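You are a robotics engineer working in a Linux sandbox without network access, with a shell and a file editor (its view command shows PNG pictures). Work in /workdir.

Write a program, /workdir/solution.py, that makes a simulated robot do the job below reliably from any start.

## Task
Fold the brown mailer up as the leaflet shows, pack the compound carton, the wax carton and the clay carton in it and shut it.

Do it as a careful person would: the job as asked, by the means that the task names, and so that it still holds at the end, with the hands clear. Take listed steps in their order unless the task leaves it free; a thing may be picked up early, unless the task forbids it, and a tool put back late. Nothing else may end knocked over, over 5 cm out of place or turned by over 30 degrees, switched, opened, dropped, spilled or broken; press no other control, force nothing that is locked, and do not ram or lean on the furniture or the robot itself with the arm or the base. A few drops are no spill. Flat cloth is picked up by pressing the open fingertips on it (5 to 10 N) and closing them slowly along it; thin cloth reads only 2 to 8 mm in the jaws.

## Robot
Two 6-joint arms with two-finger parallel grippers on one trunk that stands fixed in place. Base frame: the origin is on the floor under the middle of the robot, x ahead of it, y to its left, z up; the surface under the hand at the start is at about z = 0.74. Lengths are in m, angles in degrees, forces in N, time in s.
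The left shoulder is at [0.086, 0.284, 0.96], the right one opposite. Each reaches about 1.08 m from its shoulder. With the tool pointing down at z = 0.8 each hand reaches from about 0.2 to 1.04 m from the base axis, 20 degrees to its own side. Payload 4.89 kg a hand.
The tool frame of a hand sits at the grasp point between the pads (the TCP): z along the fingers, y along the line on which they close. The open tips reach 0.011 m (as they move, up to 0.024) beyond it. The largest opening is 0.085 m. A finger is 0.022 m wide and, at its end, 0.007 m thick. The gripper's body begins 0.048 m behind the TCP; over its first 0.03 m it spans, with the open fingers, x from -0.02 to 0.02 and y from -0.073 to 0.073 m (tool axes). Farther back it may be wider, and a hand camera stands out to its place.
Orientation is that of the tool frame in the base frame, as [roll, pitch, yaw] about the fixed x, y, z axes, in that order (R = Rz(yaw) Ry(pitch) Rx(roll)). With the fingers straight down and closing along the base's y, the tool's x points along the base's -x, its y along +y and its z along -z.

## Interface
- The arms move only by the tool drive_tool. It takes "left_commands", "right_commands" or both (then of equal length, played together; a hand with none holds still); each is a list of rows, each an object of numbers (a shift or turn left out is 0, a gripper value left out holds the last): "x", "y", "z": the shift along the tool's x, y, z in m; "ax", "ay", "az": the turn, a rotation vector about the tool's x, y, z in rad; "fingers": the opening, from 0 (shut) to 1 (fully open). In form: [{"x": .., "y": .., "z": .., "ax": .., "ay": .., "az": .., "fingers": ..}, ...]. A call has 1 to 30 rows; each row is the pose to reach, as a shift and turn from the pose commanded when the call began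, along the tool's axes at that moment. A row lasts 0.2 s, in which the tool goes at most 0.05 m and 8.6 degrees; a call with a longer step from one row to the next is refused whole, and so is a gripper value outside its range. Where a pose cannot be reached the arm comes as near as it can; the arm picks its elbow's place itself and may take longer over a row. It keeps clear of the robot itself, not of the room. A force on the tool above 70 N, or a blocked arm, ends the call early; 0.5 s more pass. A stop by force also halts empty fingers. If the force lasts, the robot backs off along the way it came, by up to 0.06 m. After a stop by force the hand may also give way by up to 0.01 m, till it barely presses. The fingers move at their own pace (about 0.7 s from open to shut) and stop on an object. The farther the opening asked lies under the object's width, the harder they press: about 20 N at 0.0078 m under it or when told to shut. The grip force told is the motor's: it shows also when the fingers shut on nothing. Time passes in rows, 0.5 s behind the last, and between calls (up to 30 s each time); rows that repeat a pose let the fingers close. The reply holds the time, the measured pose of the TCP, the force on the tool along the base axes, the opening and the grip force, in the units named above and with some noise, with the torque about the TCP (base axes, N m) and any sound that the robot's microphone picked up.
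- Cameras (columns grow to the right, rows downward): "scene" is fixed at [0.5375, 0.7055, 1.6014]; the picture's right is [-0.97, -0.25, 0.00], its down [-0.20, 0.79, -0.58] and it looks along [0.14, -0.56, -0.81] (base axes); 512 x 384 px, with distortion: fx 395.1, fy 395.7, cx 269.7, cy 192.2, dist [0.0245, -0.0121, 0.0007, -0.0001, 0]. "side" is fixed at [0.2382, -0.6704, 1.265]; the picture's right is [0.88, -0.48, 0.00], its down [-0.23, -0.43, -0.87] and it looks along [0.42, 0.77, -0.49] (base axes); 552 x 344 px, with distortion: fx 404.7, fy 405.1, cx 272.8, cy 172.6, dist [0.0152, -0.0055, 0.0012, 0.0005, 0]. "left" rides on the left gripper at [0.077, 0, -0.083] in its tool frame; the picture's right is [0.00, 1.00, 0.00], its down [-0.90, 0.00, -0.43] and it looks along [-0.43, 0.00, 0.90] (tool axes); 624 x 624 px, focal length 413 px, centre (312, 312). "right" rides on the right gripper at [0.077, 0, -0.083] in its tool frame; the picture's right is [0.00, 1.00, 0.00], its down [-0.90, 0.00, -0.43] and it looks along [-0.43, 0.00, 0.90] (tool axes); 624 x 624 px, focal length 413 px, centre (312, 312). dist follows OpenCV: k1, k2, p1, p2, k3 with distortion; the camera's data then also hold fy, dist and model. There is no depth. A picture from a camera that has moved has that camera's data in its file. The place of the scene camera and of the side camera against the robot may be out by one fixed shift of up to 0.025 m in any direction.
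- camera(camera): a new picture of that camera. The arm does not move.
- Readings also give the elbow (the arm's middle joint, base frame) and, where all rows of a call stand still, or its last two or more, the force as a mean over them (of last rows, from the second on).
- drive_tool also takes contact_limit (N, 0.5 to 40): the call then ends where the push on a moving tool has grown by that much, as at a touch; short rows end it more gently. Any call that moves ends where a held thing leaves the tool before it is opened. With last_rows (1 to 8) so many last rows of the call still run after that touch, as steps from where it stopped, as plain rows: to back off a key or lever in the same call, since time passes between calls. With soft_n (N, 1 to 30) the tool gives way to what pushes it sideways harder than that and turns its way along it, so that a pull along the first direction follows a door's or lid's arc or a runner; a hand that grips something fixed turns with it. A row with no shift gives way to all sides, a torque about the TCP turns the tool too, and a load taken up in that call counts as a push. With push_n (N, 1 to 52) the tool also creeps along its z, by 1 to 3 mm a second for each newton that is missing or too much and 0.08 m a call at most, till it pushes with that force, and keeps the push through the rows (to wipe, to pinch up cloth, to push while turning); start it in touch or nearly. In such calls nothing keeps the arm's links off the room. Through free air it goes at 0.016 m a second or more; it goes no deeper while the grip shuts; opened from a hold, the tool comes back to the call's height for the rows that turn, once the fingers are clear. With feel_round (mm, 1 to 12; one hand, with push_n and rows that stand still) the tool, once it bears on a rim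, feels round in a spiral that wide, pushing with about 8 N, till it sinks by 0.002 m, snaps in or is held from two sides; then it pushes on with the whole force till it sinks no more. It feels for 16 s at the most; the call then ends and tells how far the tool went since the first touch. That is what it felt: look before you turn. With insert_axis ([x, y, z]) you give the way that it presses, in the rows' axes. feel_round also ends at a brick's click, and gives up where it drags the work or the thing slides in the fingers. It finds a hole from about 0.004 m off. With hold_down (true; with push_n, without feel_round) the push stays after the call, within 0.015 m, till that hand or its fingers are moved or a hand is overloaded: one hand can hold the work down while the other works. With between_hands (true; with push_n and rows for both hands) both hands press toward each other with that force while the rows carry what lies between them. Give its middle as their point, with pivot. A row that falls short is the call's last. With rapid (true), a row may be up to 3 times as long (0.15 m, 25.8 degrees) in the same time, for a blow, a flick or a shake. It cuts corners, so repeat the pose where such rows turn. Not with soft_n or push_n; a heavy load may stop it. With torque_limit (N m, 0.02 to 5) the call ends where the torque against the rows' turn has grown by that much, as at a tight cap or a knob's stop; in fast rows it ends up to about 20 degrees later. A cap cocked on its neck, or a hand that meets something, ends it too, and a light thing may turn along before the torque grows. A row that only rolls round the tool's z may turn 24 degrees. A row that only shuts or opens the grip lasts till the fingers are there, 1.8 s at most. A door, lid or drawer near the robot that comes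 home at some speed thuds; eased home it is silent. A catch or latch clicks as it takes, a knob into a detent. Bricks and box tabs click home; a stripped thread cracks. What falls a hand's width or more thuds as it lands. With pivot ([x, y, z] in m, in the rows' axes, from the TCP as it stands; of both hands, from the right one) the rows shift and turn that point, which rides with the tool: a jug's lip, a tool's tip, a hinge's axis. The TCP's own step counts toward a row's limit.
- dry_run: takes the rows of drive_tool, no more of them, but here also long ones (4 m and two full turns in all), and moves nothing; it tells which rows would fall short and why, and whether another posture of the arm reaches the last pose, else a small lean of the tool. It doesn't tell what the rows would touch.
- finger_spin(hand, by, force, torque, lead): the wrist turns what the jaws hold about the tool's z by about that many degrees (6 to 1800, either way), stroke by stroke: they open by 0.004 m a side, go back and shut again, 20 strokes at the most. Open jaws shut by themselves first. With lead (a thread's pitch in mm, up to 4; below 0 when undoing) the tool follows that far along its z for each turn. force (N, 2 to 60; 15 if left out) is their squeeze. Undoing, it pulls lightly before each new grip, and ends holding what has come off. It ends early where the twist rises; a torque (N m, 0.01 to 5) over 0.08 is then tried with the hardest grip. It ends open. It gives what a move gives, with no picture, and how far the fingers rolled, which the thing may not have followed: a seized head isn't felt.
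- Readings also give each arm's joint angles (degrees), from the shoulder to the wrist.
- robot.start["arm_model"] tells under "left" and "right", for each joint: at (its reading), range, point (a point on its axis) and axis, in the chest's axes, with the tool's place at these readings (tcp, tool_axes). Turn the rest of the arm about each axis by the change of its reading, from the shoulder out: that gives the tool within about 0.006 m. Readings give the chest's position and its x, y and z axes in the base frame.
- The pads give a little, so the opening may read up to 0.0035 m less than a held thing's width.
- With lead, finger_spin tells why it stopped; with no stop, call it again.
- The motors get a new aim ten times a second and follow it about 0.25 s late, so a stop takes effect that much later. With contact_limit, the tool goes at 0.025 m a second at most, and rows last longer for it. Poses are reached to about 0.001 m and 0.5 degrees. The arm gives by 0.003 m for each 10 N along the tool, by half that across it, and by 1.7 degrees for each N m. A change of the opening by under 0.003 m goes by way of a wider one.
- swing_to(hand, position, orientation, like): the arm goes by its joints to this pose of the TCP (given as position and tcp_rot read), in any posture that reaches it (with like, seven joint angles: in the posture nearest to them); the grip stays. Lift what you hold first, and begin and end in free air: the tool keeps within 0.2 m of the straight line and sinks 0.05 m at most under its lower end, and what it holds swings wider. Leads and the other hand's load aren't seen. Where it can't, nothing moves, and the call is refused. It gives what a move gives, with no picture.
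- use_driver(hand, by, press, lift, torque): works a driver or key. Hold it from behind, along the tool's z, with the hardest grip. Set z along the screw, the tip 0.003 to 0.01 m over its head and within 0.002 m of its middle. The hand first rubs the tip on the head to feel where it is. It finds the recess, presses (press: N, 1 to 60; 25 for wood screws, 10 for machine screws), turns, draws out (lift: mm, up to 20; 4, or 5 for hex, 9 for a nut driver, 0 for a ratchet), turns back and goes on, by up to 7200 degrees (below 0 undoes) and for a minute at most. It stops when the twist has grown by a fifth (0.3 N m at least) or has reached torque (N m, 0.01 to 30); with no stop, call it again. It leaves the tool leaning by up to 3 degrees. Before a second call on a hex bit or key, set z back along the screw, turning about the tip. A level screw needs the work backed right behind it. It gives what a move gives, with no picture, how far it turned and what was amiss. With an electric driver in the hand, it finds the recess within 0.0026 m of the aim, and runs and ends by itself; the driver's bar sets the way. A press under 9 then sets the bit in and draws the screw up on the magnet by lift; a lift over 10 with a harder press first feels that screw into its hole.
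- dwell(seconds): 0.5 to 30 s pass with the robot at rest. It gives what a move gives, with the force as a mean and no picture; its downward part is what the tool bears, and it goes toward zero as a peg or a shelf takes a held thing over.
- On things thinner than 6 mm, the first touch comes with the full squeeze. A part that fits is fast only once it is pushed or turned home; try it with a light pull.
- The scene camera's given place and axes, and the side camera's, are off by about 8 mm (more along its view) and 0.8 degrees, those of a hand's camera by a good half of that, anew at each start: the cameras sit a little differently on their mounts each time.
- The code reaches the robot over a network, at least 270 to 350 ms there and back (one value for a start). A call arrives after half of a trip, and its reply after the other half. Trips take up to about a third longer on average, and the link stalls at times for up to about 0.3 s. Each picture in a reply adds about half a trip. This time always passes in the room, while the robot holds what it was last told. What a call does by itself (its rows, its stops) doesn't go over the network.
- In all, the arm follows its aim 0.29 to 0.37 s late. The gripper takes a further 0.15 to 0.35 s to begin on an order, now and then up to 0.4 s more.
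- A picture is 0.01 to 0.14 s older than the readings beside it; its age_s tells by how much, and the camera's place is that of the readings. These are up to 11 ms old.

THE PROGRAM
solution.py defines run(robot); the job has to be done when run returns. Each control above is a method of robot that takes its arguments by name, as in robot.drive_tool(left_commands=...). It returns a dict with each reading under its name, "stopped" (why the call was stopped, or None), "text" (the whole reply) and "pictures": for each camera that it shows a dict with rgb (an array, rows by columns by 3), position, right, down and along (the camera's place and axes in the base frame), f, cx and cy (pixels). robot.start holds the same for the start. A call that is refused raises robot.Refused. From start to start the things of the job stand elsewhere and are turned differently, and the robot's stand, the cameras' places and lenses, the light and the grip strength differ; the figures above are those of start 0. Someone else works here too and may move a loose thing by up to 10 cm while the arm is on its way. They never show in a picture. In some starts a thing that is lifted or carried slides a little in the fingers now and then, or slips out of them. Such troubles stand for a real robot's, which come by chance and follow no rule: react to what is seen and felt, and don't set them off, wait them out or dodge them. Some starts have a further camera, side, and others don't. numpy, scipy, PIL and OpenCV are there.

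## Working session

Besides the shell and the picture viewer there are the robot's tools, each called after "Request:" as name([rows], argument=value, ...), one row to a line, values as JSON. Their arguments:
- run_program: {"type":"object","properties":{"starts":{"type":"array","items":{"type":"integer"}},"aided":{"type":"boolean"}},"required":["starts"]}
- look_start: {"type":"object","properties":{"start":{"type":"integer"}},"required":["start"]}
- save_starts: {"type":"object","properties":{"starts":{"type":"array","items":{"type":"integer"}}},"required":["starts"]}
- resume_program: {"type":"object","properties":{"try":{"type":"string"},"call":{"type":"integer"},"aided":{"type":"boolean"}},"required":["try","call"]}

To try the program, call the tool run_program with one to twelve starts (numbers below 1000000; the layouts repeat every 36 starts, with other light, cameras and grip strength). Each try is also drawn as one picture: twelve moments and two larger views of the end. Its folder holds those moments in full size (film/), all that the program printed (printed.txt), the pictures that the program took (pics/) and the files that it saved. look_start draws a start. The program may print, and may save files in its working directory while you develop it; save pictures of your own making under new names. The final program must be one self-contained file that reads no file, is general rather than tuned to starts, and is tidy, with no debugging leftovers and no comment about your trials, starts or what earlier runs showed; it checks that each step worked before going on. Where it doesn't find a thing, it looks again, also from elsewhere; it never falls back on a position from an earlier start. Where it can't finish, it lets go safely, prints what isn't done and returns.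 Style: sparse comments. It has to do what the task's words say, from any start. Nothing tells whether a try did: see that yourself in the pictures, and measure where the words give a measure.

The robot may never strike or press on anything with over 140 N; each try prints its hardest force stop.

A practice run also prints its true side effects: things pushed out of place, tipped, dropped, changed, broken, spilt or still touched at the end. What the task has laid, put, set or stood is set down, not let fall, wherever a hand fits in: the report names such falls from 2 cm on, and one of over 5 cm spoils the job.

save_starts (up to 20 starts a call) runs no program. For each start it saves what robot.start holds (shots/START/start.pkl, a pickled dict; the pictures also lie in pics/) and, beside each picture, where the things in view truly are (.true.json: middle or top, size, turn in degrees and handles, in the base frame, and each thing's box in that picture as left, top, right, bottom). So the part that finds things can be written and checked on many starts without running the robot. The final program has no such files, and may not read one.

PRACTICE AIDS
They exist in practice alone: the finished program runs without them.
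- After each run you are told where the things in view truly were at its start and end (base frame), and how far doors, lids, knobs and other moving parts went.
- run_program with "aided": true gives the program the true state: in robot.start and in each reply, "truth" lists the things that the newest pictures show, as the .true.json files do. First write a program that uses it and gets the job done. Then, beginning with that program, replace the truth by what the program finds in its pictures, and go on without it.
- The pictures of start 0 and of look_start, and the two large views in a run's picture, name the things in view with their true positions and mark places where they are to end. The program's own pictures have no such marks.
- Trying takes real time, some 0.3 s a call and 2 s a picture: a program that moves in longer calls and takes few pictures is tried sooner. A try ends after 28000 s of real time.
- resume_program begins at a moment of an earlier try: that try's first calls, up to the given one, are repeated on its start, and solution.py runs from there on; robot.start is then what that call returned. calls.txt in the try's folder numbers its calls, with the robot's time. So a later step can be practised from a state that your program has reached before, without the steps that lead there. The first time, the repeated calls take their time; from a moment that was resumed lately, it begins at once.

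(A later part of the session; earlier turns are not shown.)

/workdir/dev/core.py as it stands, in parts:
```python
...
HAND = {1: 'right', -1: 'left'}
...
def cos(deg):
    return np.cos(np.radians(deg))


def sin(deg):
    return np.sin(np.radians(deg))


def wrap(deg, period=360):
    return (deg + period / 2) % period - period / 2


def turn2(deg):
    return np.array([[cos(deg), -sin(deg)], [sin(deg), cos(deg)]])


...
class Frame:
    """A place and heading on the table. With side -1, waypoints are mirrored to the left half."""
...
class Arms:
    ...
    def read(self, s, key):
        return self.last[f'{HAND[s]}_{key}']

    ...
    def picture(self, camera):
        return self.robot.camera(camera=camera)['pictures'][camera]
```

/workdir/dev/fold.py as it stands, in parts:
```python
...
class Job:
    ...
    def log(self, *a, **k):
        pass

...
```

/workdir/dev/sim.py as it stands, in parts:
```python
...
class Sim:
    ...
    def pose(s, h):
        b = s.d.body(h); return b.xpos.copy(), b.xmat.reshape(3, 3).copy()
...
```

Request:
run_program(starts=[12,14,3], aided=true)

```text
start 12: the program ran to its end; ended at 17 s after 10 calls; force stops 0; side effects: none; picture: runs/024_start12/film.png
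truly, at the start (base frame, m): brown mailer middle [0.604, -0.067, 0.741], turned -102.0 degrees; compound carton middle [0.623, 0.365, 0.749], turned -143.0 degrees; brown mailer inside top [0.608, -0.068, 0.743], turned -102.0 degrees; wax carton middle [0.92, -0.307, 0.748], turned -116.0 degrees; clay carton middle [0.686, -0.353, 0.748], turned 117.0 degrees; brown mailer left front ear middle [0.531, 0.089, 0.741], turned to -0.0 degrees (shut 90.0, open 0.0); brown mailer left inner wall middle [0.653, 0.155, 0.741], turned to 0.0 degrees (shut 90.0, open 0.0); brown mailer left wall top middle [0.644, 0.116, 0.741], turned to 0.0 degrees (shut 90.0, open 0.0); brown mailer left outer wall middle [0.636, 0.076, 0.741], turned to 0.0 degrees (shut 90.0, open 0.0); brown mailer right inner wall middle [0.555, -0.289, 0.741], turned to 0.0 degrees (shut 90.0, open 0.0); brown mailer right wall top middle [0.564, -0.249, 0.741], turned to 0.0 degrees (shut 90.0, open 0.0); brown mailer front wall middle [0.5, -0.044, 0.741], turned to 0.0 degrees (shut 90.0, open 0.0); brown mailer right back ear middle [0.678, -0.223, 0.741], turned to 0.0 degrees (shut 90.0, open 0.0); brown mailer right outer wall middle [0.573, -0.209, 0.741], turned to 0.0 degrees (shut 90.0, open 0.0); brown mailer left back ear middle [0.736, 0.044, 0.741], turned to 0.0 degrees (shut 90.0, open 0.0); brown mailer right lid wing middle [0.785, -0.235, 0.741], turned to 0.0 degrees (shut 90.0, open 0.0)
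truly, at the end (base frame, m): brown mailer middle [0.604, -0.067, 0.741], turned -102.0 degrees; compound carton middle [0.623, 0.365, 0.749], turned -143.0 degrees; brown mailer inside top [0.608, -0.068, 0.743], turned -102.0 degrees; wax carton middle [0.92, -0.307, 0.748], turned -116.0 degrees; clay carton middle [0.686, -0.353, 0.748], turned 117.0 degrees; brown mailer right outer wall middle [0.573, -0.209, 0.741], turned to 0.0 degrees (shut 90.0, open 0.0); brown mailer left inner wall middle [0.653, 0.155, 0.741], turned to 0.0 degrees (shut 90.0, open 0.0); brown mailer left wall top middle [0.644, 0.116, 0.741], turned to 0.0 degrees (shut 90.0, open 0.0); brown mailer left outer wall middle [0.636, 0.076, 0.741], turned to 0.0 degrees (shut 90.0, open 0.0); brown mailer right wall top middle [0.564, -0.249, 0.741], turned to 0.0 degrees (shut 90.0, open 0.0); brown mailer right back ear middle [0.678, -0.223, 0.741], turned to 0.0 degrees (shut 90.0, open 0.0); brown mailer left front ear middle [0.531, 0.089, 0.741], turned to -0.0 degrees (shut 90.0, open 0.0); brown mailer back wall middle [0.708, -0.09, 0.741], turned to -0.0 degrees (shut 90.0, open 0.0); brown mailer right front ear middle [0.472, -0.177, 0.741], turned to -0.0 degrees (shut 90.0, open 0.0); brown mailer right inner wall middle [0.555, -0.289, 0.741], turned to 0.0 degrees (shut 90.0, open 0.0); brown mailer front wall middle [0.5, -0.044, 0.741], turned to 0.0 degrees (shut 90.0, open 0.0)
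truly, parts that move: brown mailer left front ear turns from 90 (shut) to 0 (open) degrees: -0 at the start, -0 to -0 on the way, -0 at the end; brown mailer left inner wall turns from 90 (shut) to 0 (open) degrees: 0 at the start, 0 to 0 on the way, 0 at the end; brown mailer left wall top turns from 90 (shut) to 0 (open) degrees: 0 at the start, 0 to 0 on the way, 0 at the end; brown mailer left outer wall turns from 90 (shut) to 0 (open) degrees: 0 at the start, 0 to 0 on the way, 0 at the end; brown mailer right inner wall turns from 90 (shut) to 0 (open) degrees: 0 at the start, 0 to 0 on the way, 0 at the end; brown mailer right wall top turns from 90 (shut) to 0 (open) degrees: 0 at the start, 0 to 0 on the way, 0 at the end; brown mailer front wall turns from 90 (shut) to 0 (open) degrees: 0 at the start, 0 to 0 on the way, 0 at the end; brown mailer right back ear turns from 90 (shut) to 0 (open) degrees: 0 at the start, 0 to 0 on the way, 0 at the end
2.8 [228.6 432.1 551.9] [229.1 429.9 550.2]
7.3 [161.3 598.7 327.8] [160.2 599.9 327.3]
11.8 [200.8 599.6 330.5] [200.9 600.3 332.5]
15.6 [149.5 600.2 329.4] [149.1 599.4 330.3]

start 14: the program ran to its end; ended at 17 s after 10 calls; force stops 0; side effects: none; picture: runs/024_start14/film.png
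truly, at the start (base frame, m): brown mailer middle [0.687, -0.014, 0.741], turned -155.0 degrees; compound carton middle [0.573, 0.329, 0.749], turned 23.0 degrees; brown mailer inside top [0.689, -0.018, 0.743], turned -155.0 degrees; wax carton middle [0.712, -0.452, 0.748], turned -23.0 degrees; clay carton middle [0.597, -0.37, 0.748], turned 22.0 degrees; brown mailer right lid wing middle [0.661, -0.259, 0.741], turned to 0.0 degrees (shut 90.0, open 0.0); brown mailer tuck flap middle [0.817, -0.298, 0.741], turned to -0.0 degrees (shut 90.0, open 0.0); brown mailer lid middle [0.775, -0.206, 0.741], turned to 0.0 degrees (shut 90.0, open 0.0); brown mailer right back ear middle [0.607, -0.166, 0.741], turned to 0.0 degrees (shut 90.0, open 0.0); brown mailer front wall middle [0.643, 0.083, 0.741], turned to 0.0 degrees (shut 90.0, open 0.0); brown mailer back wall middle [0.731, -0.111, 0.741], turned to -0.0 degrees (shut 90.0, open 0.0); brown mailer left front ear middle [0.767, 0.138, 0.741], turned to -0.0 degrees (shut 90.0, open 0.0); brown mailer right front ear middle [0.519, 0.025, 0.741], turned to -0.0 degrees (shut 90.0, open 0.0); brown mailer left lid wing middle [0.889, -0.155, 0.741], turned to 0.0 degrees (shut 90.0, open 0.0); brown mailer right outer wall middle [0.554, -0.075, 0.741], turned to -0.0 degrees (shut 90.0, open 0.0); brown mailer right wall top middle [0.517, -0.092, 0.741], turned to 0.0 degrees (shut 90.0, open 0.0)
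truly, at the end (base frame, m): brown mailer middle [0.687, -0.014, 0.741], turned -155.0 degrees; compound carton middle [0.573, 0.329, 0.749], turned 23.0 degrees; brown mailer inside top [0.689, -0.018, 0.743], turned -155.0 degrees; wax carton middle [0.712, -0.452, 0.748], turned -23.0 degrees; clay carton middle [0.597, -0.37, 0.748], turned 22.0 degrees; brown mailer right back ear middle [0.607, -0.166, 0.741], turned to 0.0 degrees (shut 90.0, open 0.0); brown mailer front wall middle [0.643, 0.083, 0.741], turned to 0.0 degrees (shut 90.0, open 0.0); brown mailer right outer wall middle [0.554, -0.075, 0.741], turned to -0.0 degrees (shut 90.0, open 0.0); brown mailer right wall top middle [0.517, -0.092, 0.741], turned to 0.0 degrees (shut 90.0, open 0.0); brown mailer right lid wing middle [0.661, -0.259, 0.741], turned to 0.0 degrees (shut 90.0, open 0.0); brown mailer right inner wall middle [0.48, -0.108, 0.741], turned to 0.0 degrees (shut 90.0, open 0.0); brown mailer back wall middle [0.731, -0.111, 0.741], turned to -0.0 degrees (shut 90.0, open 0.0); brown mailer right front ear middle [0.519, 0.025, 0.741], turned to -0.0 degrees (shut 90.0, open 0.0); brown mailer left front ear middle [0.767, 0.138, 0.741], turned to -0.0 degrees (shut 90.0, open 0.0); brown mailer lid middle [0.775, -0.206, 0.741], turned to 0.0 degrees (shut 90.0, open 0.0); brown mailer left outer wall middle [0.82, 0.047, 0.741], turned to 0.0 degrees (shut 90.0, open 0.0)
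truly, parts that move: brown mailer right lid wing turns from 90 (shut) to 0 (open) degrees: 0 at the start, 0 to 0 on the way, 0 at the end; brown mailer tuck flap turns from 90 (shut) to 0 (open) degrees: -0 at the start, -0 to -0 on the way, -0 at the end; brown mailer lid turns from 90 (shut) to 0 (open) degrees: 0 at the start, 0 to 0 on the way, 0 at the end; brown mailer right back ear turns from 90 (shut) to 0 (open) degrees: 0 at the start, 0 to 0 on the way, 0 at the end; brown mailer front wall turns from 90 (shut) to 0 (open) degrees: 0 at the start, 0 to 0 on the way, 0 at the end; brown mailer back wall turns from 90 (shut) to 0 (open) degrees: -0 at the start, -0 to -0 on the way, -0 at the end; brown mailer left front ear turns from 90 (shut) to 0 (open) degrees: -0 at the start, -0 to -0 on the way, -0 at the end; brown mailer right front ear turns from 90 (shut) to 0 (open) degrees: -0 at the start, -0 to -0 on the way, -0 at the end
3.1 [229.9 429.5 550.1] [230.4 429.4 550.2]
7.6 [160.1 600.  330.3] [159.8 600.4 331. ]
12.2 [199.6 600.2 330.2] [198.8 601.1 329. ]
16.0 [150.2 600.6 329.6] [150.5 600.  330. ]

start 3: the program ran to its end; ended at 17 s after 10 calls; force stops 0; side effects: none; picture: runs/024_start3/film.png
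truly, at the start (base frame, m): brown mailer middle [0.632, -0.086, 0.741], turned -61.0 degrees; compound carton middle [0.603, 0.296, 0.749], turned -81.0 degrees; brown mailer inside top [0.636, -0.084, 0.743], turned -61.0 degrees; wax carton middle [0.625, -0.474, 0.748], turned -140.0 degrees; clay carton middle [0.527, -0.376, 0.748], turned 79.0 degrees; brown mailer left wall top middle [0.543, 0.078, 0.741], turned to 0.0 degrees (shut 90.0, open 0.0); brown mailer left inner wall middle [0.523, 0.114, 0.741], turned to 0.0 degrees (shut 90.0, open 0.0); brown mailer left outer wall middle [0.562, 0.042, 0.741], turned to 0.0 degrees (shut 90.0, open 0.0); brown mailer left back ear middle [0.659, 0.084, 0.741], turned to 0.0 degrees (shut 90.0, open 0.0); brown mailer left front ear middle [0.475, -0.017, 0.741], turned to -0.0 degrees (shut 90.0, open 0.0); brown mailer right front ear middle [0.605, -0.256, 0.741], turned to -0.0 degrees (shut 90.0, open 0.0); brown mailer left lid wing middle [0.758, 0.126, 0.741], turned to 0.0 degrees (shut 90.0, open 0.0); brown mailer back wall middle [0.726, -0.035, 0.741], turned to -0.0 degrees (shut 90.0, open 0.0); brown mailer right wall top middle [0.722, -0.25, 0.741], turned to 0.0 degrees (shut 90.0, open 0.0); brown mailer right inner wall middle [0.741, -0.285, 0.741], turned to 0.0 degrees (shut 90.0, open 0.0); brown mailer right outer wall middle [0.702, -0.214, 0.741], turned to 0.0 degrees (shut 90.0, open 0.0)
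truly, at the end (base frame, m): brown mailer middle [0.632, -0.086, 0.741], turned -61.0 degrees; compound carton middle [0.603, 0.296, 0.749], turned -81.0 degrees; brown mailer inside top [0.636, -0.084, 0.743], turned -61.0 degrees; wax carton middle [0.625, -0.474, 0.748], turned -140.0 degrees; clay carton middle [0.527, -0.376, 0.748], turned 79.0 degrees; brown mailer front wall middle [0.539, -0.137, 0.741], turned to 0.0 degrees (shut 90.0, open 0.0); brown mailer left inner wall middle [0.523, 0.114, 0.741], turned to 0.0 degrees (shut 90.0, open 0.0); brown mailer left back ear middle [0.659, 0.084, 0.741], turned to 0.0 degrees (shut 90.0, open 0.0); brown mailer left wall top middle [0.543, 0.078, 0.741], turned to 0.0 degrees (shut 90.0, open 0.0); brown mailer right front ear middle [0.605, -0.256, 0.741], turned to -0.0 degrees (shut 90.0, open 0.0); brown mailer right outer wall middle [0.702, -0.214, 0.741], turned to 0.0 degrees (shut 90.0, open 0.0); brown mailer left outer wall middle [0.562, 0.042, 0.741], turned to 0.0 degrees (shut 90.0, open 0.0); brown mailer right wall top middle [0.722, -0.25, 0.741], turned to 0.0 degrees (shut 90.0, open 0.0); brown mailer left lid wing middle [0.758, 0.126, 0.741], turned to 0.0 degrees (shut 90.0, open 0.0); brown mailer back wall middle [0.726, -0.035, 0.741], turned to -0.0 degrees (shut 90.0, open 0.0); brown mailer left front ear middle [0.475, -0.017, 0.741], turned to -0.0 degrees (shut 90.0, open 0.0)
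truly, parts that move: brown mailer left wall top turns from 90 (shut) to 0 (open) degrees: 0 at the start, 0 to 0 on the way, 0 at the end; brown mailer left inner wall turns from 90 (shut) to 0 (open) degrees: 0 at the start, 0 to 0 on the way, 0 at the end; brown mailer left outer wall turns from 90 (shut) to 0 (open) degrees: 0 at the start, 0 to 0 on the way, 0 at the end; brown mailer left back ear turns from 90 (shut) to 0 (open) degrees: 0 at the start, 0 to 0 on the way, 0 at the end; brown mailer left front ear turns from 90 (shut) to 0 (open) degrees: -0 at the start, -0 to -0 on the way, -0 at the end; brown mailer right front ear turns from 90 (shut) to 0 (open) degrees: -0 at the start, -0 to -0 on the way, -0 at the end; brown mailer left lid wing turns from 90 (shut) to 0 (open) degrees: 0 at the start, 0 to 0 on the way, 0 at the end; brown mailer back wall turns from 90 (shut) to 0 (open) degrees: -0 at the start, -0 to -0 on the way, -0 at the end
2.9 [230.9 427.7 550.6] [228.5 429.2 551.6]
7.7 [161.5 599.5 330.3] [161.5 600.7 328.7]
12.3 [199.  600.7 329.8] [200.3 600.1 329.5]
16.1 [149.2 598.7 330.9] [150.5 600.5 329.7]
```

```bash
cd /workdir; ls runs/024_start12/pics; cat runs/024_start12/pics/*left.json | head -c 700; python3 - <<'E'
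import cv2,glob,numpy as np
rows=[]
for k in (12,14):
    f=sorted(glob.glob(f'runs/024_start{k}/pics/*[tf][t].png')+glob.glob(f'runs/024_start{k}/pics/*right.png'))
    f=sorted(set(f)); print(f)
    ims=[cv2.resize(cv2.imread(x),(400,400),interpolation=cv2.INTER_AREA) for x in f][-6:]
    rows+= [np.hstack(ims[0::2]),np.hstack(ims[1::2])][:2 if k==14 else 1]
cv2.imwrite('dev/m2.png',np.vstack(rows))
E
```

```text
000_left.json
000_left.png
000_right.json
000_right.png
000_scene.json
000_scene.png
000_side.json
000_side.png
002_right.json
002_right.png
003_left.json
003_left.png
006_right.json
006_right.png
007_left.json
007_left.png
011_right.json
011_right.png
012_left.json
012_left.png
{"position": [0.4593, 0.1642, 1.0568], "right": [-0.0002, 1.0, -0.0012], "down": [0.9021, 0.0007, 0.4316], "along": [0.4316, -0.0011, -0.9021], "f": 413.4, "cx": 312.0, "cy": 312.0, "age_s": 0.047}{"position": [0.3392, 0.2286, 1.3847], "right": [0.0008, 1.0, -0.0008], "down": [0.8324, -0.0002, 0.5541], "along": [0.5541, -0.0011, -0.8324], "f": 413.4, "cx": 312.0, "cy": 312.0, "age_s": 0.047}{"position": [0.6003, 0.2364, 1.1738], "right": [1.0, 0.0031, -0.0016], "down": [0.0035, -0.9026, 0.4304], "along": [-0.0001, -0.4303, -0.9026], "f": 413.4, "cx": 312.0, "cy": 312.0, "age_s": 0.028}{"position": [0.6005, 0.1244, 1.1995], "right": [-1.0, 0.0033, 0.0034], "down": [0.0033, 1.0, 0.0029], "alon['runs/024_start12/pics/000_left.png', 'runs/024_start12/pics/000_right.png', 'runs/024_start12/pics/002_right.png', 'runs/024_start12/pics/003_left.png', 'runs/024_start12/pics/006_right.png', 'runs/024_start12/pics/007_left.png', 'runs/024_start12/pics/011_right.png', 'runs/024_start12/pics/012_left.png']
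['runs/024_start14/pics/000_left.png', 'runs/024_start14/pics/000_right.png', 'runs/024_start14/pics/002_right.png', 'runs/024_start14/pics/003_left.png', 'runs/024_start14/pics/006_right.png', 'runs/024_start14/pics/007_left.png', 'runs/024_start14/pics/011_right.png', 'runs/024_start14/pics/012_left.png']
```

View /workdir/dev/m2.png

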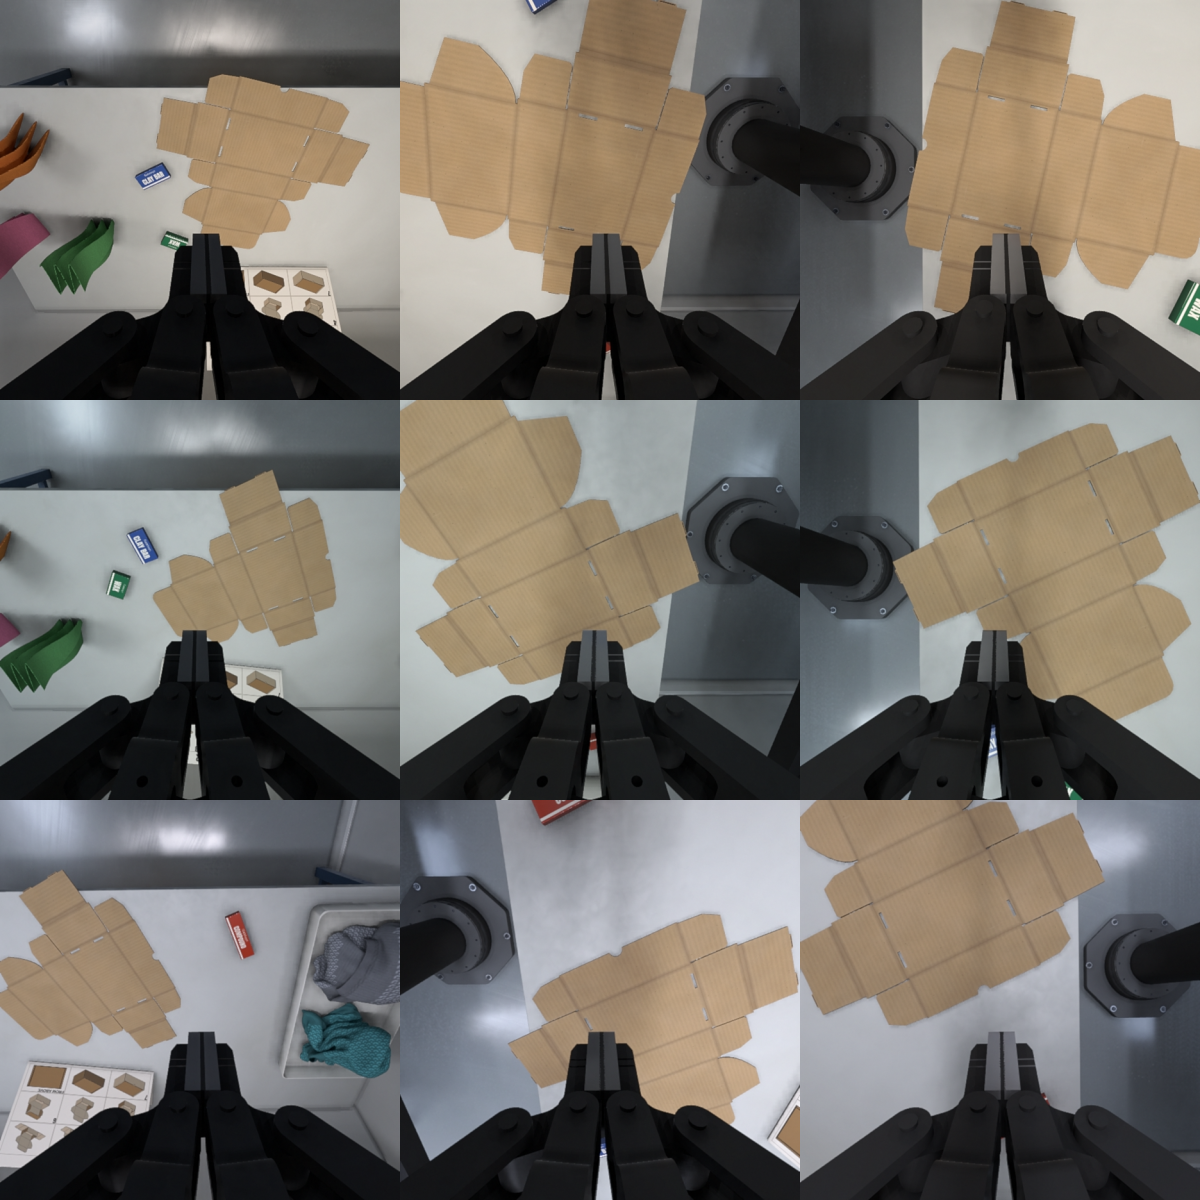

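```bash
cd /workdir/dev; cat > see.py <<'E'

TABLE = 740
CARTONS = {'compound': (115, 36, 18), 'wax': (75, 50, 17), 'clay': (85, 45, 16)}
DYE = {'compound': (0, .55), 'wax': (1, .17), 'clay': (2, .25)}
FINGERS = np.array([(0, 624), (0, 560), (165, 450), (215, 455), (235, 370), (270, 345), (355, 345), (390, 370), (410, 455), (460, 450), (624, 560), (624, 624)])


def oblong(x0, x1, y0, y1):
    return [(x0, y0), (x1, y0), (x1, y1), (x0, y1)]


def blank():
    """Each panel of the flat blank: its parent, a point on its crease, the crease's direction and its outline."""
    panels = {'base': (None, (0, 0), (1, 0), oblong(-108.2, 108.2, -69, 69)),
              'front': ('base', (0, -69), (-1, 0), oblong(-105, 105, -144, -69)),
              'back': ('base', (0, 69), (1, 0), oblong(-105, 105, 69, 144)),
              'lid': ('back', (0, 144), (1, 0), oblong(-97, 97, 144, 278.5)),
              'tuck': ('lid', (0, 278.5), (1, 0), [(-92, 278.5), (92, 278.5), (92, 326), (86, 340), (72, 346.5), (-72, 346.5), (-86, 340), (-92, 326)])}
    ear = np.array([(105, 72.5), (166, 72.5), (168.5, 75), (168.5, 127), (144, 140), (105, 142)])
    wing = [(97, 146), (108, 148), (120, 154), (135, 168), (150, 186), (162, 204), (162, 249), (97, 271)]
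    for s, side in HAND.items():
        for name, parent, x, outline in (('front ear', 'front', 105, ear * (1, -1)), ('back ear', 'back', 105, ear), ('wing', 'lid', 97, wing),
                                         ('outer', 'base', 108.2, oblong(108.2, 183.2, -70.5, 70.5)),
                                         ('top', side + ' outer', 183.2, oblong(183.2, 190.1, -66, 66)),
                                         ('inner', side + ' top', 190.1, [(190.1, -66), (263.3, -63.5), (263.3, 63.5), (190.1, 66)])):
            panels[f'{side} {name}'] = parent, (s * x, 0), (0, -s), np.multiply(outline, (s, 1))
    return panels


def border(outline):
    """Points along a panel's edge, each on both faces and a little farther along."""
    points = []
    for a, b in zip(outline, np.roll(outline, -1, 0)):
        length = np.linalg.norm(b - a)
        n = max(1, int(length / 8))
        for k in range(n):
            p = a + (b - a) * (k + .5) / n
            points.append([(*p, 1.5), (*p, -1.5), (*p + (b - a) / length, 1.5)])
    return np.array(points)


PANELS = blank()
BORDERS = {name: border(np.array(panel[3], float)) for name, panel in PANELS.items()}


def folded(pose, angles):
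    """Turn and shift of each panel, for the mailer at (x, y, yaw) with its creases bent by these angles."""
    placed = {None: (cv2.Rodrigues(np.radians([0., 0, pose[2]]))[0], np.r_[pose[:2], TABLE + 1.5])}
    for name, (parent, point, axis, _) in PANELS.items():
        R, t = placed[parent]
        if angles.get(name):
            Q, p = cv2.Rodrigues(np.radians(angles[name]) * np.r_[axis, 0.])[0], np.r_[point, 0]
            R, t = R @ Q, t + R @ (p - Q @ p)
        placed[name] = R, t
    return placed


def faces(placed):
    return [np.array([(*p, z) for z in (-1.5, 1.5) for p in PANELS[name][3]]) @ placed[name][0].T + placed[name][1] for name in PANELS]


def sample(image, uv):
    uv = uv.astype(np.float32)
    return cv2.remap(image, uv[..., 0], uv[..., 1], cv2.INTER_LINEAR)


class View:
    """A hand camera's picture. `error` is that camera's shift (mm) and turn (degrees) on its mount."""

    def __init__(self, picture, error):
        self.error = error
        self.place = 1000 * np.array(picture['position'])
        self.axes = Rot.from_matrix([picture[k] for k in ('right', 'down', 'along')]).as_matrix()
        self.f, self.centre = picture['f'], np.array([picture['cx'], picture['cy']]) - .5
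        rgb = cv2.GaussianBlur(np.asarray(picture['rgb'], np.float32), (0, 0), .7)
        self.clear = cv2.fillPoly(np.ones(rgb.shape[:2], np.uint8), [FINGERS], 0).astype(np.float32)
        white = np.median(rgb[rgb[..., 2] >= np.percentile(rgb[..., 2], 88)], 0)
        self.tone = np.log(rgb / white + .04).astype(np.float32)
        self.brown = self.tone[..., 0] - self.tone[..., 2]

    def project(self, points, error=None):
        error = self.error if error is None else error
        q = ((points - self.place) @ self.axes.T - error[:3]) @ cv2.Rodrigues(np.radians(error[3:]))[0]
        return self.f * q[..., :2] / np.maximum(q[..., 2:], 1) + self.centre

    def ground(self, uv, z):
        ray = np.r_[(uv - self.centre) / self.f, 1] @ self.axes
        return (self.place + ray * (z - self.place[2]) / ray[2])[:2]

    def silhouette(self, placed):
        mask = np.zeros(self.brown.shape, np.uint8)
        for face in faces(placed):
            cv2.fillConvexPoly(mask, cv2.convexHull((self.project(face) * 16).astype(np.int32)), 1, shift=4)
        return mask.astype(np.float32)

    def edges(self, placed, reach):
        """Pair points of the model's silhouette with the nearest step from brown card to paler ground."""
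        local = np.concatenate(list(BORDERS.values()))
        panel = np.repeat(np.arange(len(PANELS)), [len(b) for b in BORDERS.values()])
        uv = self.project(np.concatenate([b @ placed[name][0].T + placed[name][1] for name, b in BORDERS.items()]))
        tangent = uv[:, 2] - uv[:, 0]
        normal = tangent[:, ::-1] * (1, -1) / np.linalg.norm(tangent, axis=1, keepdims=True).clip(1e-6)
        local, panel, uv, normal = np.r_[local, local], np.r_[panel, panel], np.r_[uv, uv], np.r_[normal, -normal]
        every, face = np.arange(len(uv)), np.einsum('ijk,ik->ij', uv[:, :2], normal).argmax(1)
        local, uv = local[every, face], uv[every, face]

        def across(image, offsets):
            return sample(image, uv[:, None] + np.array(offsets)[:, None] * normal[:, None])
        inside = across(self.silhouette(placed), [-5, -3, 2, 4, 7]) > .5
        due = (inside == [1, 1, 0, 0, 0]).all(1) & (across(self.clear, [-reach - 2, reach + 2]) > .9).all(1)
        offsets = np.arange(-reach - 2, reach + 3)
        brown, blue = across(self.brown, offsets), across(self.tone[..., 2].copy(), offsets)
        step = brown[:, :-2] - brown[:, 2:]
        k = (step[:, 1:-1] * (1 - .4 * np.abs(offsets[2:-2]) / reach)).argmax(1) + 1
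        a, b, c = (step[every, k + d] for d in (-1, 0, 1))
        shift = offsets[k + 1] + np.clip((c - a) / 2 / (2 * b - a - c).clip(1e-6), -1, 1)
        due &= across(self.tone[..., 2].copy(), [4, 7]).max(1) > -1.6
        found = due & (b > .13) & (brown[every, k + 3] < .3) & (blue[every, k + 3] > blue[every, k - 1])
        return panel[found], local[found], normal[found], (uv + shift[:, None] * normal)[found], due.sum()

    def cartons(self, name, floor=TABLE):
        """Frames of the patches that have this carton's colour and outline, the best first."""
        (channel, level), size = DYE[name], CARTONS[name]
        dyed = self.tone[..., channel] - np.delete(self.tone, channel, 2).max(2) > level
        mask = cv2.morphologyEx((dyed * self.clear).astype(np.uint8), cv2.MORPH_CLOSE, np.ones((9, 9)))
        ways = np.array([(cos(a), sin(a)) for a in range(0, 360, 10)]).T
        corners = np.array([(x, y, z) for x in (-.5, .5) for y in (-.5, .5) for z in (0, 1)]) * size
        found = []
        for patch in cv2.findContours(mask, cv2.RETR_EXTERNAL, cv2.CHAIN_APPROX_SIMPLE)[0]:
            if cv2.contourArea(patch) < 200:
                continue
            span = (patch[:, 0] @ ways).max(0)

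            def misfit(p):
                return (self.project(np.c_[corners[:, :2] @ turn2(p[2]).T + p[:2], corners[:, 2] + floor]) @ ways).max(0) - span
            middle = self.ground(patch[:, 0].mean(0), floor + size[2])
            fit = min((least_squares(misfit, [*middle, yaw]) for yaw in (0, 60, 120)), key=lambda fit: fit.cost)
            off = np.sqrt(np.mean(fit.fun ** 2)) * np.linalg.norm(self.place - [*fit.x[:2], floor]) / self.f
            if off < 3.5:
                found.append((off, Frame(fit.x, fit.x[2], floor)))
        return sorted(found, key=lambda f: f[0])


def fit_mailer(views, pose, angles=None, loose=None, reaches=(14, 7, 4), mounts=()):
    """Fit the pose, the `loose` angles (name: spread) and the `mounts` (camera errors) to the silhouettes."""
    angles, loose = dict(angles or {}), loose or {}
    prior = np.r_[pose, [angles.get(name, 0) for name in loose], np.zeros(6 * len(mounts))]
    spread = np.r_[40, 40, 10, list(loose.values()), [5, 5, 5, .5, .5, .5] * len(mounts)]
    x, first = prior.copy(), 3 + len(loose)

    def model(x):
        return folded(x[:3], {**angles, **dict(zip(loose, x[3:]))})

    def misfit(x):
        placed = model(x)
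        R, t = (np.array([placed[name][k] for name in PANELS]) for k in (0, 1))
        errors = {id(e): x[first + 6 * k:first + 6 * k + 6] for k, e in enumerate(mounts)}
        return np.concatenate([((view.project(np.einsum('nij,nj->ni', R[panel], local) + t[panel], errors.get(id(view.error))) - uv) * normal).sum(1)
                               for view, (panel, local, normal, uv, _) in zip(views, pairs)])
    for reach in reaches:
        pairs = [view.edges(model(x), reach) for view in views]
        x = least_squares(lambda x: np.r_[misfit(x), (x - prior) / spread], x, loss='cauchy', f_scale=reach / 5, x_scale=spread, max_nfev=25).x
        for k, error in enumerate(mounts):
            error[:] = x[first + 6 * k:first + 6 * k + 6]
    good = (np.abs(misfit(x)) < 1.5).sum()
    return x[:3], {**angles, **dict(zip(loose, x[3:]))}, good, good / max(1, sum(p[4] for p in pairs))


GRID = np.stack(np.meshgrid(np.arange(152., 1250, 4), np.arange(-750., 750, 4), indexing='ij'), -1)


def cell(xy):
    return np.round((np.asarray(xy) - GRID[0, 0]) / 4).astype(int)


def from_above(view, image):
    """The image laid on the table's grid, and where it was in sight."""
    uv = view.project(np.dstack([GRID, np.full(GRID.shape[:2], TABLE)]))
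    return sample(image, uv), sample(view.clear, uv) > .99


def footprint(pose, offset=0):
    mask = np.zeros(GRID.shape[:2], np.uint8)
    for face in faces(folded(pose, {})):
        cv2.fillConvexPoly(mask, cv2.convexHull(cell(face[:, :2] + offset)[:, ::-1].astype(np.int32)), 1)
    return mask


def find_blank(views):
    """Rough pose of the flat blank, wherever it lies."""
    votes = 0
    for view in views:
        brown, seen = from_above(view, view.brown)
        votes = votes + seen * np.where((brown > .3) & (brown < 1.1), 1, -1)
    votes = np.pad(np.sign(votes).astype(np.float32), 90)
    middle, best = cell((700, 0)), (-np.inf, None)
    for yaw in range(0, 360, 3):
        shape = footprint((*GRID[tuple(middle)], yaw))[middle[0] - 90:middle[0] + 91, middle[1] - 90:middle[1] + 91]
        scores = cv2.matchTemplate(votes, 2. * shape.astype(np.float32) - cv2.dilate(shape, np.ones((9, 9))), cv2.TM_CCORR)
        at = np.unravel_index(scores.argmax(), scores.shape)
        best = max(best, (scores[at], (*GRID[at], yaw)))
    return np.array(best[1])


def table_edge(views):
    """x of the table's near edge: the longest step from dark floor to pale top."""
    steps = 0
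    for view in views:
        (blue, seen), (brown, _) = from_above(view, view.tone[..., 2].copy()), from_above(view, view.brown)
        seen &= np.abs(brown) < .3
        steps = steps + (np.clip(blue[2:] - blue[:-2], 0, .3) * seen[2:] * seen[:-2]).sum(1)
    return GRID[1 + steps[:cell((680, 0))[0]].argmax(), 0, 0]
E
sed -i '/^CARTONS = /d' fold.py
cat > vt.py <<'E'
import sys, glob, json, time, pickle
exec(open('/workdir/dev/core.py').read() + open('/workdir/dev/see.py').read())
np.set_printoptions(precision=2, suppress=True, linewidth=200)
def load(f):
    p = json.load(open(f[:-4] + '.json')); p['rgb'] = cv2.imread(f)[..., ::-1]; return p
def hand_files(run): return sorted(f for f in glob.glob(f'/workdir/runs/{run}/pics/*.png') if f.endswith(('left.png', 'right.png')) and '/000_' not in f)
def truth(k): return {t['name']: t for f in glob.glob(f'/workdir/shots/{k}/pics/*.true.json') for t in json.load(open(f))['things']}
def overlay(v, pose, angles={}, rgb=None, reach=4):
    im = np.ascontiguousarray((np.clip(np.exp(v.tone), 0, 1.2) * 200).astype(np.uint8)[..., ::-1]); P = folded(pose, angles)
    c = cv2.findContours(v.silhouette(P).astype(np.uint8), cv2.RETR_LIST, cv2.CHAIN_APPROX_NONE)[0]; cv2.drawContours(im, c, -1, (255, 0, 255), 1)
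    for p in v.edges(P, reach)[3]: cv2.circle(im, tuple(np.round(p).astype(int)), 2, (0, 160, 0), -1)
    return im
E
cat > v1.py <<'E'
exec(open('/workdir/dev/vt.py').read())
for k in (12, 14, 3):
    E = {'left': np.zeros(6), 'right': np.zeros(6)}
    V = [View(load(f), E['left' if 'left' in f else 'right']) for f in hand_files(f'024_start{k}')]
    t = time.time(); p = find_blank(V); t1 = time.time()
    r = fit_mailer(V, p, reaches=(20, 14, 7, 4, 3), mounts=list(E.values())); T = truth(k); m = T['brown mailer']
    print(k, p, r, m['centre'], m['yaw'], f'{t1-t:.1f}s {time.time()-t1:.1f}s', 'edge', table_edge(V)); print('  ', E)
    for v in V: print('   ', fit_mailer([v], r[0])[0] - r[0], end='')
    print()
    for n in CARTONS:
        t = T[n + ' carton']; print('  ', n, [(round(o, 1), (f.origin[:2] - np.array(t['centre'][:2]) * 1000).round(1).tolist(), round(wrap(f.yaw - t['yaw'], 180))) for v in V for o, f in v.cartons(n)])
    if k == 14:
        P = folded(r[0], {}); res = {}
        for v in V:
            panel, local, normal, uv, _ = v.edges(P, 5); N = list(PANELS)
            W = np.array([P[N[i]][0] @ l + P[N[i]][1] for i, l in zip(panel, local)])
            d = ((uv - v.project(W)) * normal).sum(1) * np.linalg.norm(W - v.place, axis=1) / v.f
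            for l, x in zip(local, d): res.setdefault((round(abs(l[0])), round(l[1])), []).append(x)
        print('mean', np.mean([np.mean(x) for x in res.values()]), {k: round(float(np.median(x)), 1) for k, x in sorted(res.items()) if abs(np.median(x)) > .9})
E
python3 v1.py 2>&1 | sed 's/np.float64//g'
```

```text
12 [604. -70. 258.] (array([605.48, -67.59, 257.49]), {}, np.int64(835), (0.8882978723404256)) [0.604, -0.067, 0.741] -102.0 0.4s 0.3s edge 468.0
   {'left': array([-0.34, -1.52,  8.52, -0.3 ,  0.14, -0.07]), 'right': array([-3.66,  1.98, 10.27,  0.13,  0.25,  0.01])}
    [ 0.03  0.22 -0.04]    [-0.28 -0.2  -0.04]    [-0.25 -0.27  0.07]    [0.12 0.26 0.01]    [-0.1   0.06 -0.03]    [0.01 0.13 0.03]
   compound []
   wax []
   clay []
14 [692. -18. 204.] (array([687.4 , -14.3 , 204.39]), {}, np.int64(903), (0.8826979472140762)) [0.687, -0.014, 0.741] -155.0 0.4s 0.3s edge 468.0
   {'left': array([ 0.1 , -0.08,  8.38, -0.2 , -0.16,  0.93]), 'right': array([-0.64,  0.75, -3.11, -0.06,  0.45,  0.12])}
    [-0.17 -0.04  0.04]    [-0.17 -0.28 -0.03]    [-0.03 -0.28  0.02]    [0.27 0.26 0.02]    [-0.07 -0.17 -0.01]    [ 0.28  0.39 -0.07]
   compound []
   wax []
   clay []
mean -0.07498043827850893 {(4, -144): -10.4, (79, 343): 0.9, (101, 270): 1.0, (114, 151): -1.1, (129, 141): -1.3, (139, -140): -1.0, (139, 140): -1.3, (148, 138): -0.9, (156, 134): -1.0, (179, 70): -1.1, (187, 66): -1.0, (243, 64): -0.9, (251, 64): -1.0, (259, 64): -1.2, (263, -42): 2.5, (263, -34): 2.5, (263, -25): 1.1, (263, 25): 2.4, (263, 34): 2.6, (263, 42): 2.2}
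3 [632. -82. 297.] (array([632.32, -86.06, 298.94]), {}, np.int64(929), (0.8881453154875717)) [0.632, -0.086, 0.741] -61.0 0.4s 0.3s edge 464.0
   {'left': array([-0.64, -1.05, -0.24,  0.16,  0.07, -0.39]), 'right': array([ -2.38,  -4.87, -10.11,  -0.33,  -0.09,  -0.62])}
    [ 0.16 -0.24  0.16]    [ 0.23 -0.16 -0.03]    [ 0.11 -0.1  -0.06]    [-0.3   0.32 -0.02]    [ 0.16 -0.27  0.01]    [-0.6   0.61 -0.12]
   compound []
   wax []
   clay []
```

```bash
cd /workdir/dev; cat > v2.py <<'E'
exec(open('/workdir/dev/vt.py').read().replace("open('/workdir/dev/see.py').read()","open('/workdir/dev/see.py').read().replace('off < 3.5','off < 12')"))
ims=[]
for k in (12, 14):
    V = [View(load(f), np.zeros(6)) for f in hand_files(f'024_start{k}')][:2]; T = truth(k)
    for n in CARTONS:
        t = T[n + ' carton']; print('  ', n, [(round(o, 1), (f.origin[:2] - np.array(t['centre'][:2]) * 1000).round(1).tolist(), round(wrap(f.yaw - t['yaw'], 180))) for v in V for o, f in v.cartons(n)])
        v = V[n == 'compound']; u = v.project(np.array(t['centre']) * 1000).astype(int); ch, lv = DYE[n]
        d = v.tone[..., ch] - np.delete(v.tone, ch, 2).max(2)
        c = lambda a: cv2.resize(a[u[1]-45:u[1]+45, u[0]-45:u[0]+45], (180, 180), interpolation=cv2.INTER_NEAREST)
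        ims.append(np.vstack([c((np.clip(np.exp(v.tone), 0, 1.2) * 200).astype(np.uint8)[..., ::-1]), c(np.dstack([(d > lv) * 255, np.clip(d * 250, 0, 255), np.clip(d * 250, 0, 255)]).astype(np.uint8))]))
cv2.imwrite('m2.png', np.hstack(ims))
E
python3 v2.py 2>&1 | sed 's/np.float64//g'
```

```text
   compound [((5.5), [0.6, -3.3], 0)]
   wax [((5.4), [0.3, -10.0], -1)]
   clay [((5.1), [-2.1, -3.1], 0)]
   compound [((6.1), [-4.0, 3.8], 1)]
   wax [((7.8), [0.9, -2.2], -1)]
   clay [((5.8), [-1.3, -1.8], 0)]
```

View /workdir/dev/m2.png

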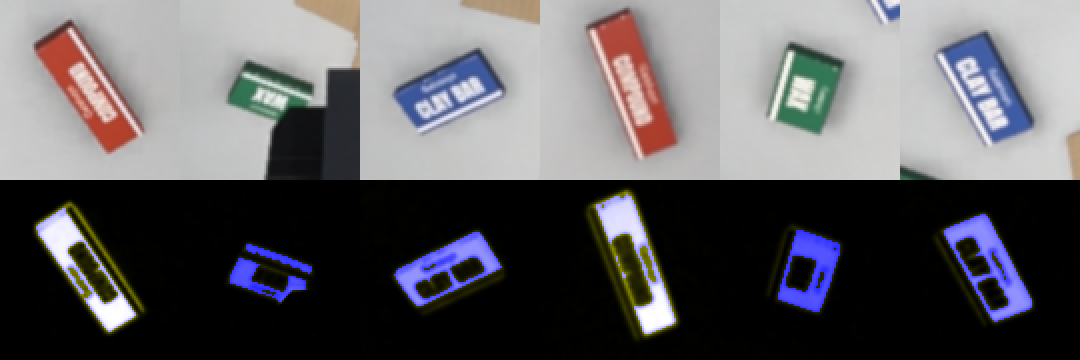

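```bash
cd /workdir/dev; python3 - <<'E'
s=open('see.py').read()
s=s.replace("""        dyed = self.tone[..., channel] - np.delete(self.tone, channel, 2).max(2) > level
        mask = cv2.morphologyEx((dyed * self.clear).astype(np.uint8), cv2.MORPH_CLOSE, np.ones((9, 9)))
""","""        dye = self.tone[..., channel] - np.delete(self.tone, channel, 2).max(2)
        near = cv2.dilate((dye > level).astype(np.uint8), np.ones((15, 15))) > 0
        dyed = (dye > level) | near & (dye > level / 3) & (dye > .55 * self.brown)
        mask = cv2.morphologyEx((dyed * self.clear).astype(np.uint8), cv2.MORPH_CLOSE, np.ones((11, 11)))
""").replace("off < 3.5","off < 7").replace("[5, 5, 5, .5, .5, .5]","[5, 5, 9, .5, .5, .5]")
open('see.py','w').write(s)
E
cat > v3.py <<'E'
exec(open('/workdir/dev/vt.py').read())
R = {n: [] for n in CARTONS}
for k in range(36):
    T = truth(k)
    for h in ('left', 'right'):
        v = View(load(f'/workdir/shots/{k}/pics/000_{h}.png'), np.zeros(6)); v.clear[330:] = 0; v.clear[:330] = 1
        for n in CARTONS:
            t = T.get(n + ' carton'); F = v.cartons(n)
            if not t: continue
            c = np.array(t['centre']) * 1000; u = v.project(c)
            vis = 60 < u[0] < 564 and 60 < u[1] < 270
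            for o, f in F:
                d = np.linalg.norm(f.origin[:2] - c[:2])
                if d > 40: print('false', k, h, n, round(o, 1), f.origin)
                elif vis: R[n].append((k, round(o, 1), round(d), round(wrap(f.yaw - t['yaw'], 180))))
            if vis and not F: print('missed', k, h, n, u)
for n in R: print(n, R[n])
E
python3 v3.py 2>&1 | sed 's/np.float64//g'; python3 v1.py 2>&1 | sed 's/np.float64//g' | grep -E 'compound|wax|clay'
```

```text
missed 1 right wax [408.55 187.96]
missed 4 right wax [377.79 196.54]
missed 11 right wax [361.54 101.88]
missed 16 right wax [376.63 200.29]
missed 20 right wax [322.08 188.04]
missed 22 right wax [272.15 138.63]
missed 26 right wax [163.54  98.11]
missed 32 right wax [209.72 157.49]
missed 35 right wax [401.62 146.87]
compound [(4, (1.5), 2, -1), (6, (0.7), 10, -1), (8, (0.4), 11, 0), (14, (0.6), 6, 1), (19, (1.6), 7, 0), (21, (3.0), 12, 4), (22, (1.9), 3, 1), (24, (0.8), 3, 0), (26, (1.5), 5, 0), (28, (1.4), 2, 0), (30, (2.0), 10, -1), (31, (0.7), 7, 0), (35, (2.4), 8, 0)]
wax [(2, (6.9), 8, -6), (6, (1.1), 2, 0), (8, (5.3), 8, 7), (10, (2.6), 7, -1), (13, (1.2), 2, -1), (14, (1.9), 3, 0), (15, (1.9), 9, 0), (21, (3.7), 5, 6), (23, (2.0), 8, 0), (25, (2.0), 2, 0), (27, (1.8), 4, -1)]
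clay [(0, (0.7), 4, 0), (2, (1.8), 7, 0), (3, (1.4), 6, 0), (14, (1.1), 3, -1), (16, (0.6), 5, 0), (17, (1.5), 5, 0), (18, (1.7), 6, 0), (19, (0.4), 3, 0), (20, (0.5), 5, 0), (25, (0.9), 2, 1), (26, (0.6), 8, 0), (33, (3.4), 5, -1)]
   compound [((2.2), [2.0, -1.4], 0)]
   wax [((3.0), [2.5, -3.1], 0)]
   clay [((2.3), [1.9, -1.0], -1)]
   compound [((3.2), [1.8, 2.2], 1)]
   wax [((3.3), [-0.1, -0.3], 1)]
   clay [((2.3), [-0.2, 0.0], 1)]
   compound [((1.9), [-0.5, 0.3], 0)]
   wax [((3.1), [4.1, -1.0], 0)]
   clay [((2.0), [1.0, -1.7], 1)]
```

```bash
cd /workdir/dev; cat > v4.py <<'E'
exec(open('/workdir/dev/vt.py').read())
R = {n: [] for n in list(CARTONS) + ['card']}; ims=[]
for k in range(36):
    T = truth(k)
    for h in ('left', 'right'):
        v = View(load(f'/workdir/shots/{k}/pics/000_{h}.png'), np.zeros(6))
        for n in R:
            t = T.get(n + ' carton' if n != 'card' else 'brown mailer')
            if not t: continue
            c = np.array(t['centre']) * 1000; u = v.project(c + [0, 0, 8]).astype(int)
            if 40 < u[0] < 584 and 40 < u[1] < 290:
                P = v.tone[u[1]-18:u[1]+18, u[0]-18:u[0]+18].reshape(-1, 3); C = P[:, [0, 2]] - P[:, [1]]; s = np.linalg.norm(C, axis=1)
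                R[n].append(np.median(C[s > np.percentile(s, 65)], 0))
                if n == 'wax': ims.append((np.clip(np.exp(v.tone[u[1]-40:u[1]+40, u[0]-40:u[0]+40]), 0, 1.2) * 200).astype(np.uint8)[..., ::-1])
for n in R:
    A = np.array(R[n]); print(n, len(A), 'hue', np.percentile(np.degrees(np.arctan2(A[:, 1], A[:, 0])) % 360 if n == 'wax' else np.degrees(np.arctan2(A[:, 1], A[:, 0])), [0, 10, 50, 90, 100]).round(), 'sat', np.percentile(np.linalg.norm(A, axis=1), [0, 10, 50, 100]))
cv2.imwrite('m2.png', np.vstack([np.hstack(ims[:11]), np.hstack(ims[11:22])]))
E
python3 v4.py
```

```text
compound 16 hue [-16. -15. -13. -10.  -9.] sat [0.55 0.64 0.8  0.97]
wax 22 hue [ 49. 201. 203. 208. 215.] sat [0.02 0.15 0.51 0.79]
clay 13 hue [105. 107. 115. 120. 121.] sat [0.22 0.29 0.53 0.65]
card 12 hue [-62. -57. -56. -54. -53.] sat [0.28 0.29 0.31 0.32]
```

View /workdir/dev/m2.png

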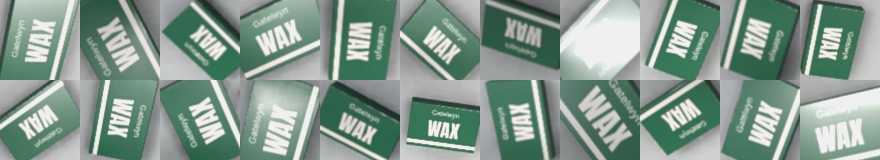

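```bash
cd /workdir/dev; python3 - <<'E'
s=open('see.py').read()
i=s.index("        (channel, level), size"); j=s.index("        ways = ")
s=s[:i]+'''        (hue, level), size = DYE[name], CARTONS[name]
        dye, stray = np.moveaxis((self.tone[..., ::2] - self.tone[..., 1:2]) @ turn2(hue), 2, 0)
        dye *= np.abs(stray) < .4 * dye + .015
        near = cv2.dilate((dye > level).astype(np.uint8), np.ones((19, 19))) > 0
        glare = self.tone.min(2) > .16
        mask = cv2.morphologyEx(((near & (dye > level / 2.5) | glare) * self.clear).astype(np.uint8), cv2.MORPH_CLOSE, np.ones((9, 9)))
'''+s[j:]
s=s.replace("DYE = {'compound': (0, .55), 'wax': (1, .17), 'clay': (2, .25)}","DYE = {'compound': (-12, .3), 'wax': (204, .15), 'clay': (115, .22)}")
s=s.replace("if cv2.contourArea(patch) < 200:","if cv2.contourArea(patch) < 200 or near[patch[:, 0, 1], patch[:, 0, 0]].mean() < .3:")
open('see.py','w').write(s)
E
python3 v3.py 2>&1 | sed 's/np.float64//g'; python3 v1.py 2>&1 | sed 's/np.float64//g' | grep -E 'compound|wax|clay'
```

```text
compound [(4, (1.1), 2, -1), (6, (0.3), 10, -1), (8, (0.6), 11, 0), (14, (0.5), 6, 1), (19, (1.2), 7, 0), (21, (2.9), 12, 4), (22, (1.4), 3, 1), (24, (0.9), 2, 0), (26, (1.2), 5, -1), (28, (0.9), 2, 0), (30, (1.5), 10, 0), (31, (0.8), 7, 0), (35, (1.7), 8, 0)]
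wax [(1, (0.5), 3, 0), (2, (1.2), 5, 0), (4, (0.7), 5, 0), (6, (0.6), 1, 0), (8, (1.3), 4, 1), (10, (1.5), 7, -1), (11, (1.3), 4, 0), (13, (0.7), 2, -1), (14, (1.1), 3, 0), (15, (1.3), 9, 0), (16, (0.5), 3, 0), (20, (0.4), 3, 0), (21, (0.5), 4, 0), (22, (0.4), 8, -1), (23, (0.6), 7, 1), (25, (1.2), 2, 0), (26, (0.5), 5, 0), (27, (1.2), 4, 0), (32, (1.1), 3, 0), (35, (1.9), 10, -1)]
clay [(0, (0.7), 4, 0), (2, (1.8), 7, -1), (3, (1.5), 6, 0), (14, (1.0), 3, -1), (16, (0.6), 5, 0), (17, (1.5), 5, 0), (18, (1.7), 6, 0), (19, (0.4), 3, 0), (20, (0.5), 5, 0), (25, (0.9), 2, 1), (26, (0.6), 8, 0), (33, (1.0), 3, 1)]
   compound [((1.6), [2.1, -1.0], 0)]
   wax [((1.7), [3.3, -3.5], 1)]
   clay [((2.7), [1.4, -1.0], -1)]
   compound [((1.9), [2.2, 1.7], 0)]
   wax [((2.1), [-0.4, -0.3], 0)]
   clay [((2.5), [-0.3, 0.1], 1)]
   compound [((1.1), [-0.3, 0.2], 0)]
   wax [((1.8), [3.6, -1.0], 0)]
   clay [((2.0), [1.1, -1.7], 1)]
```

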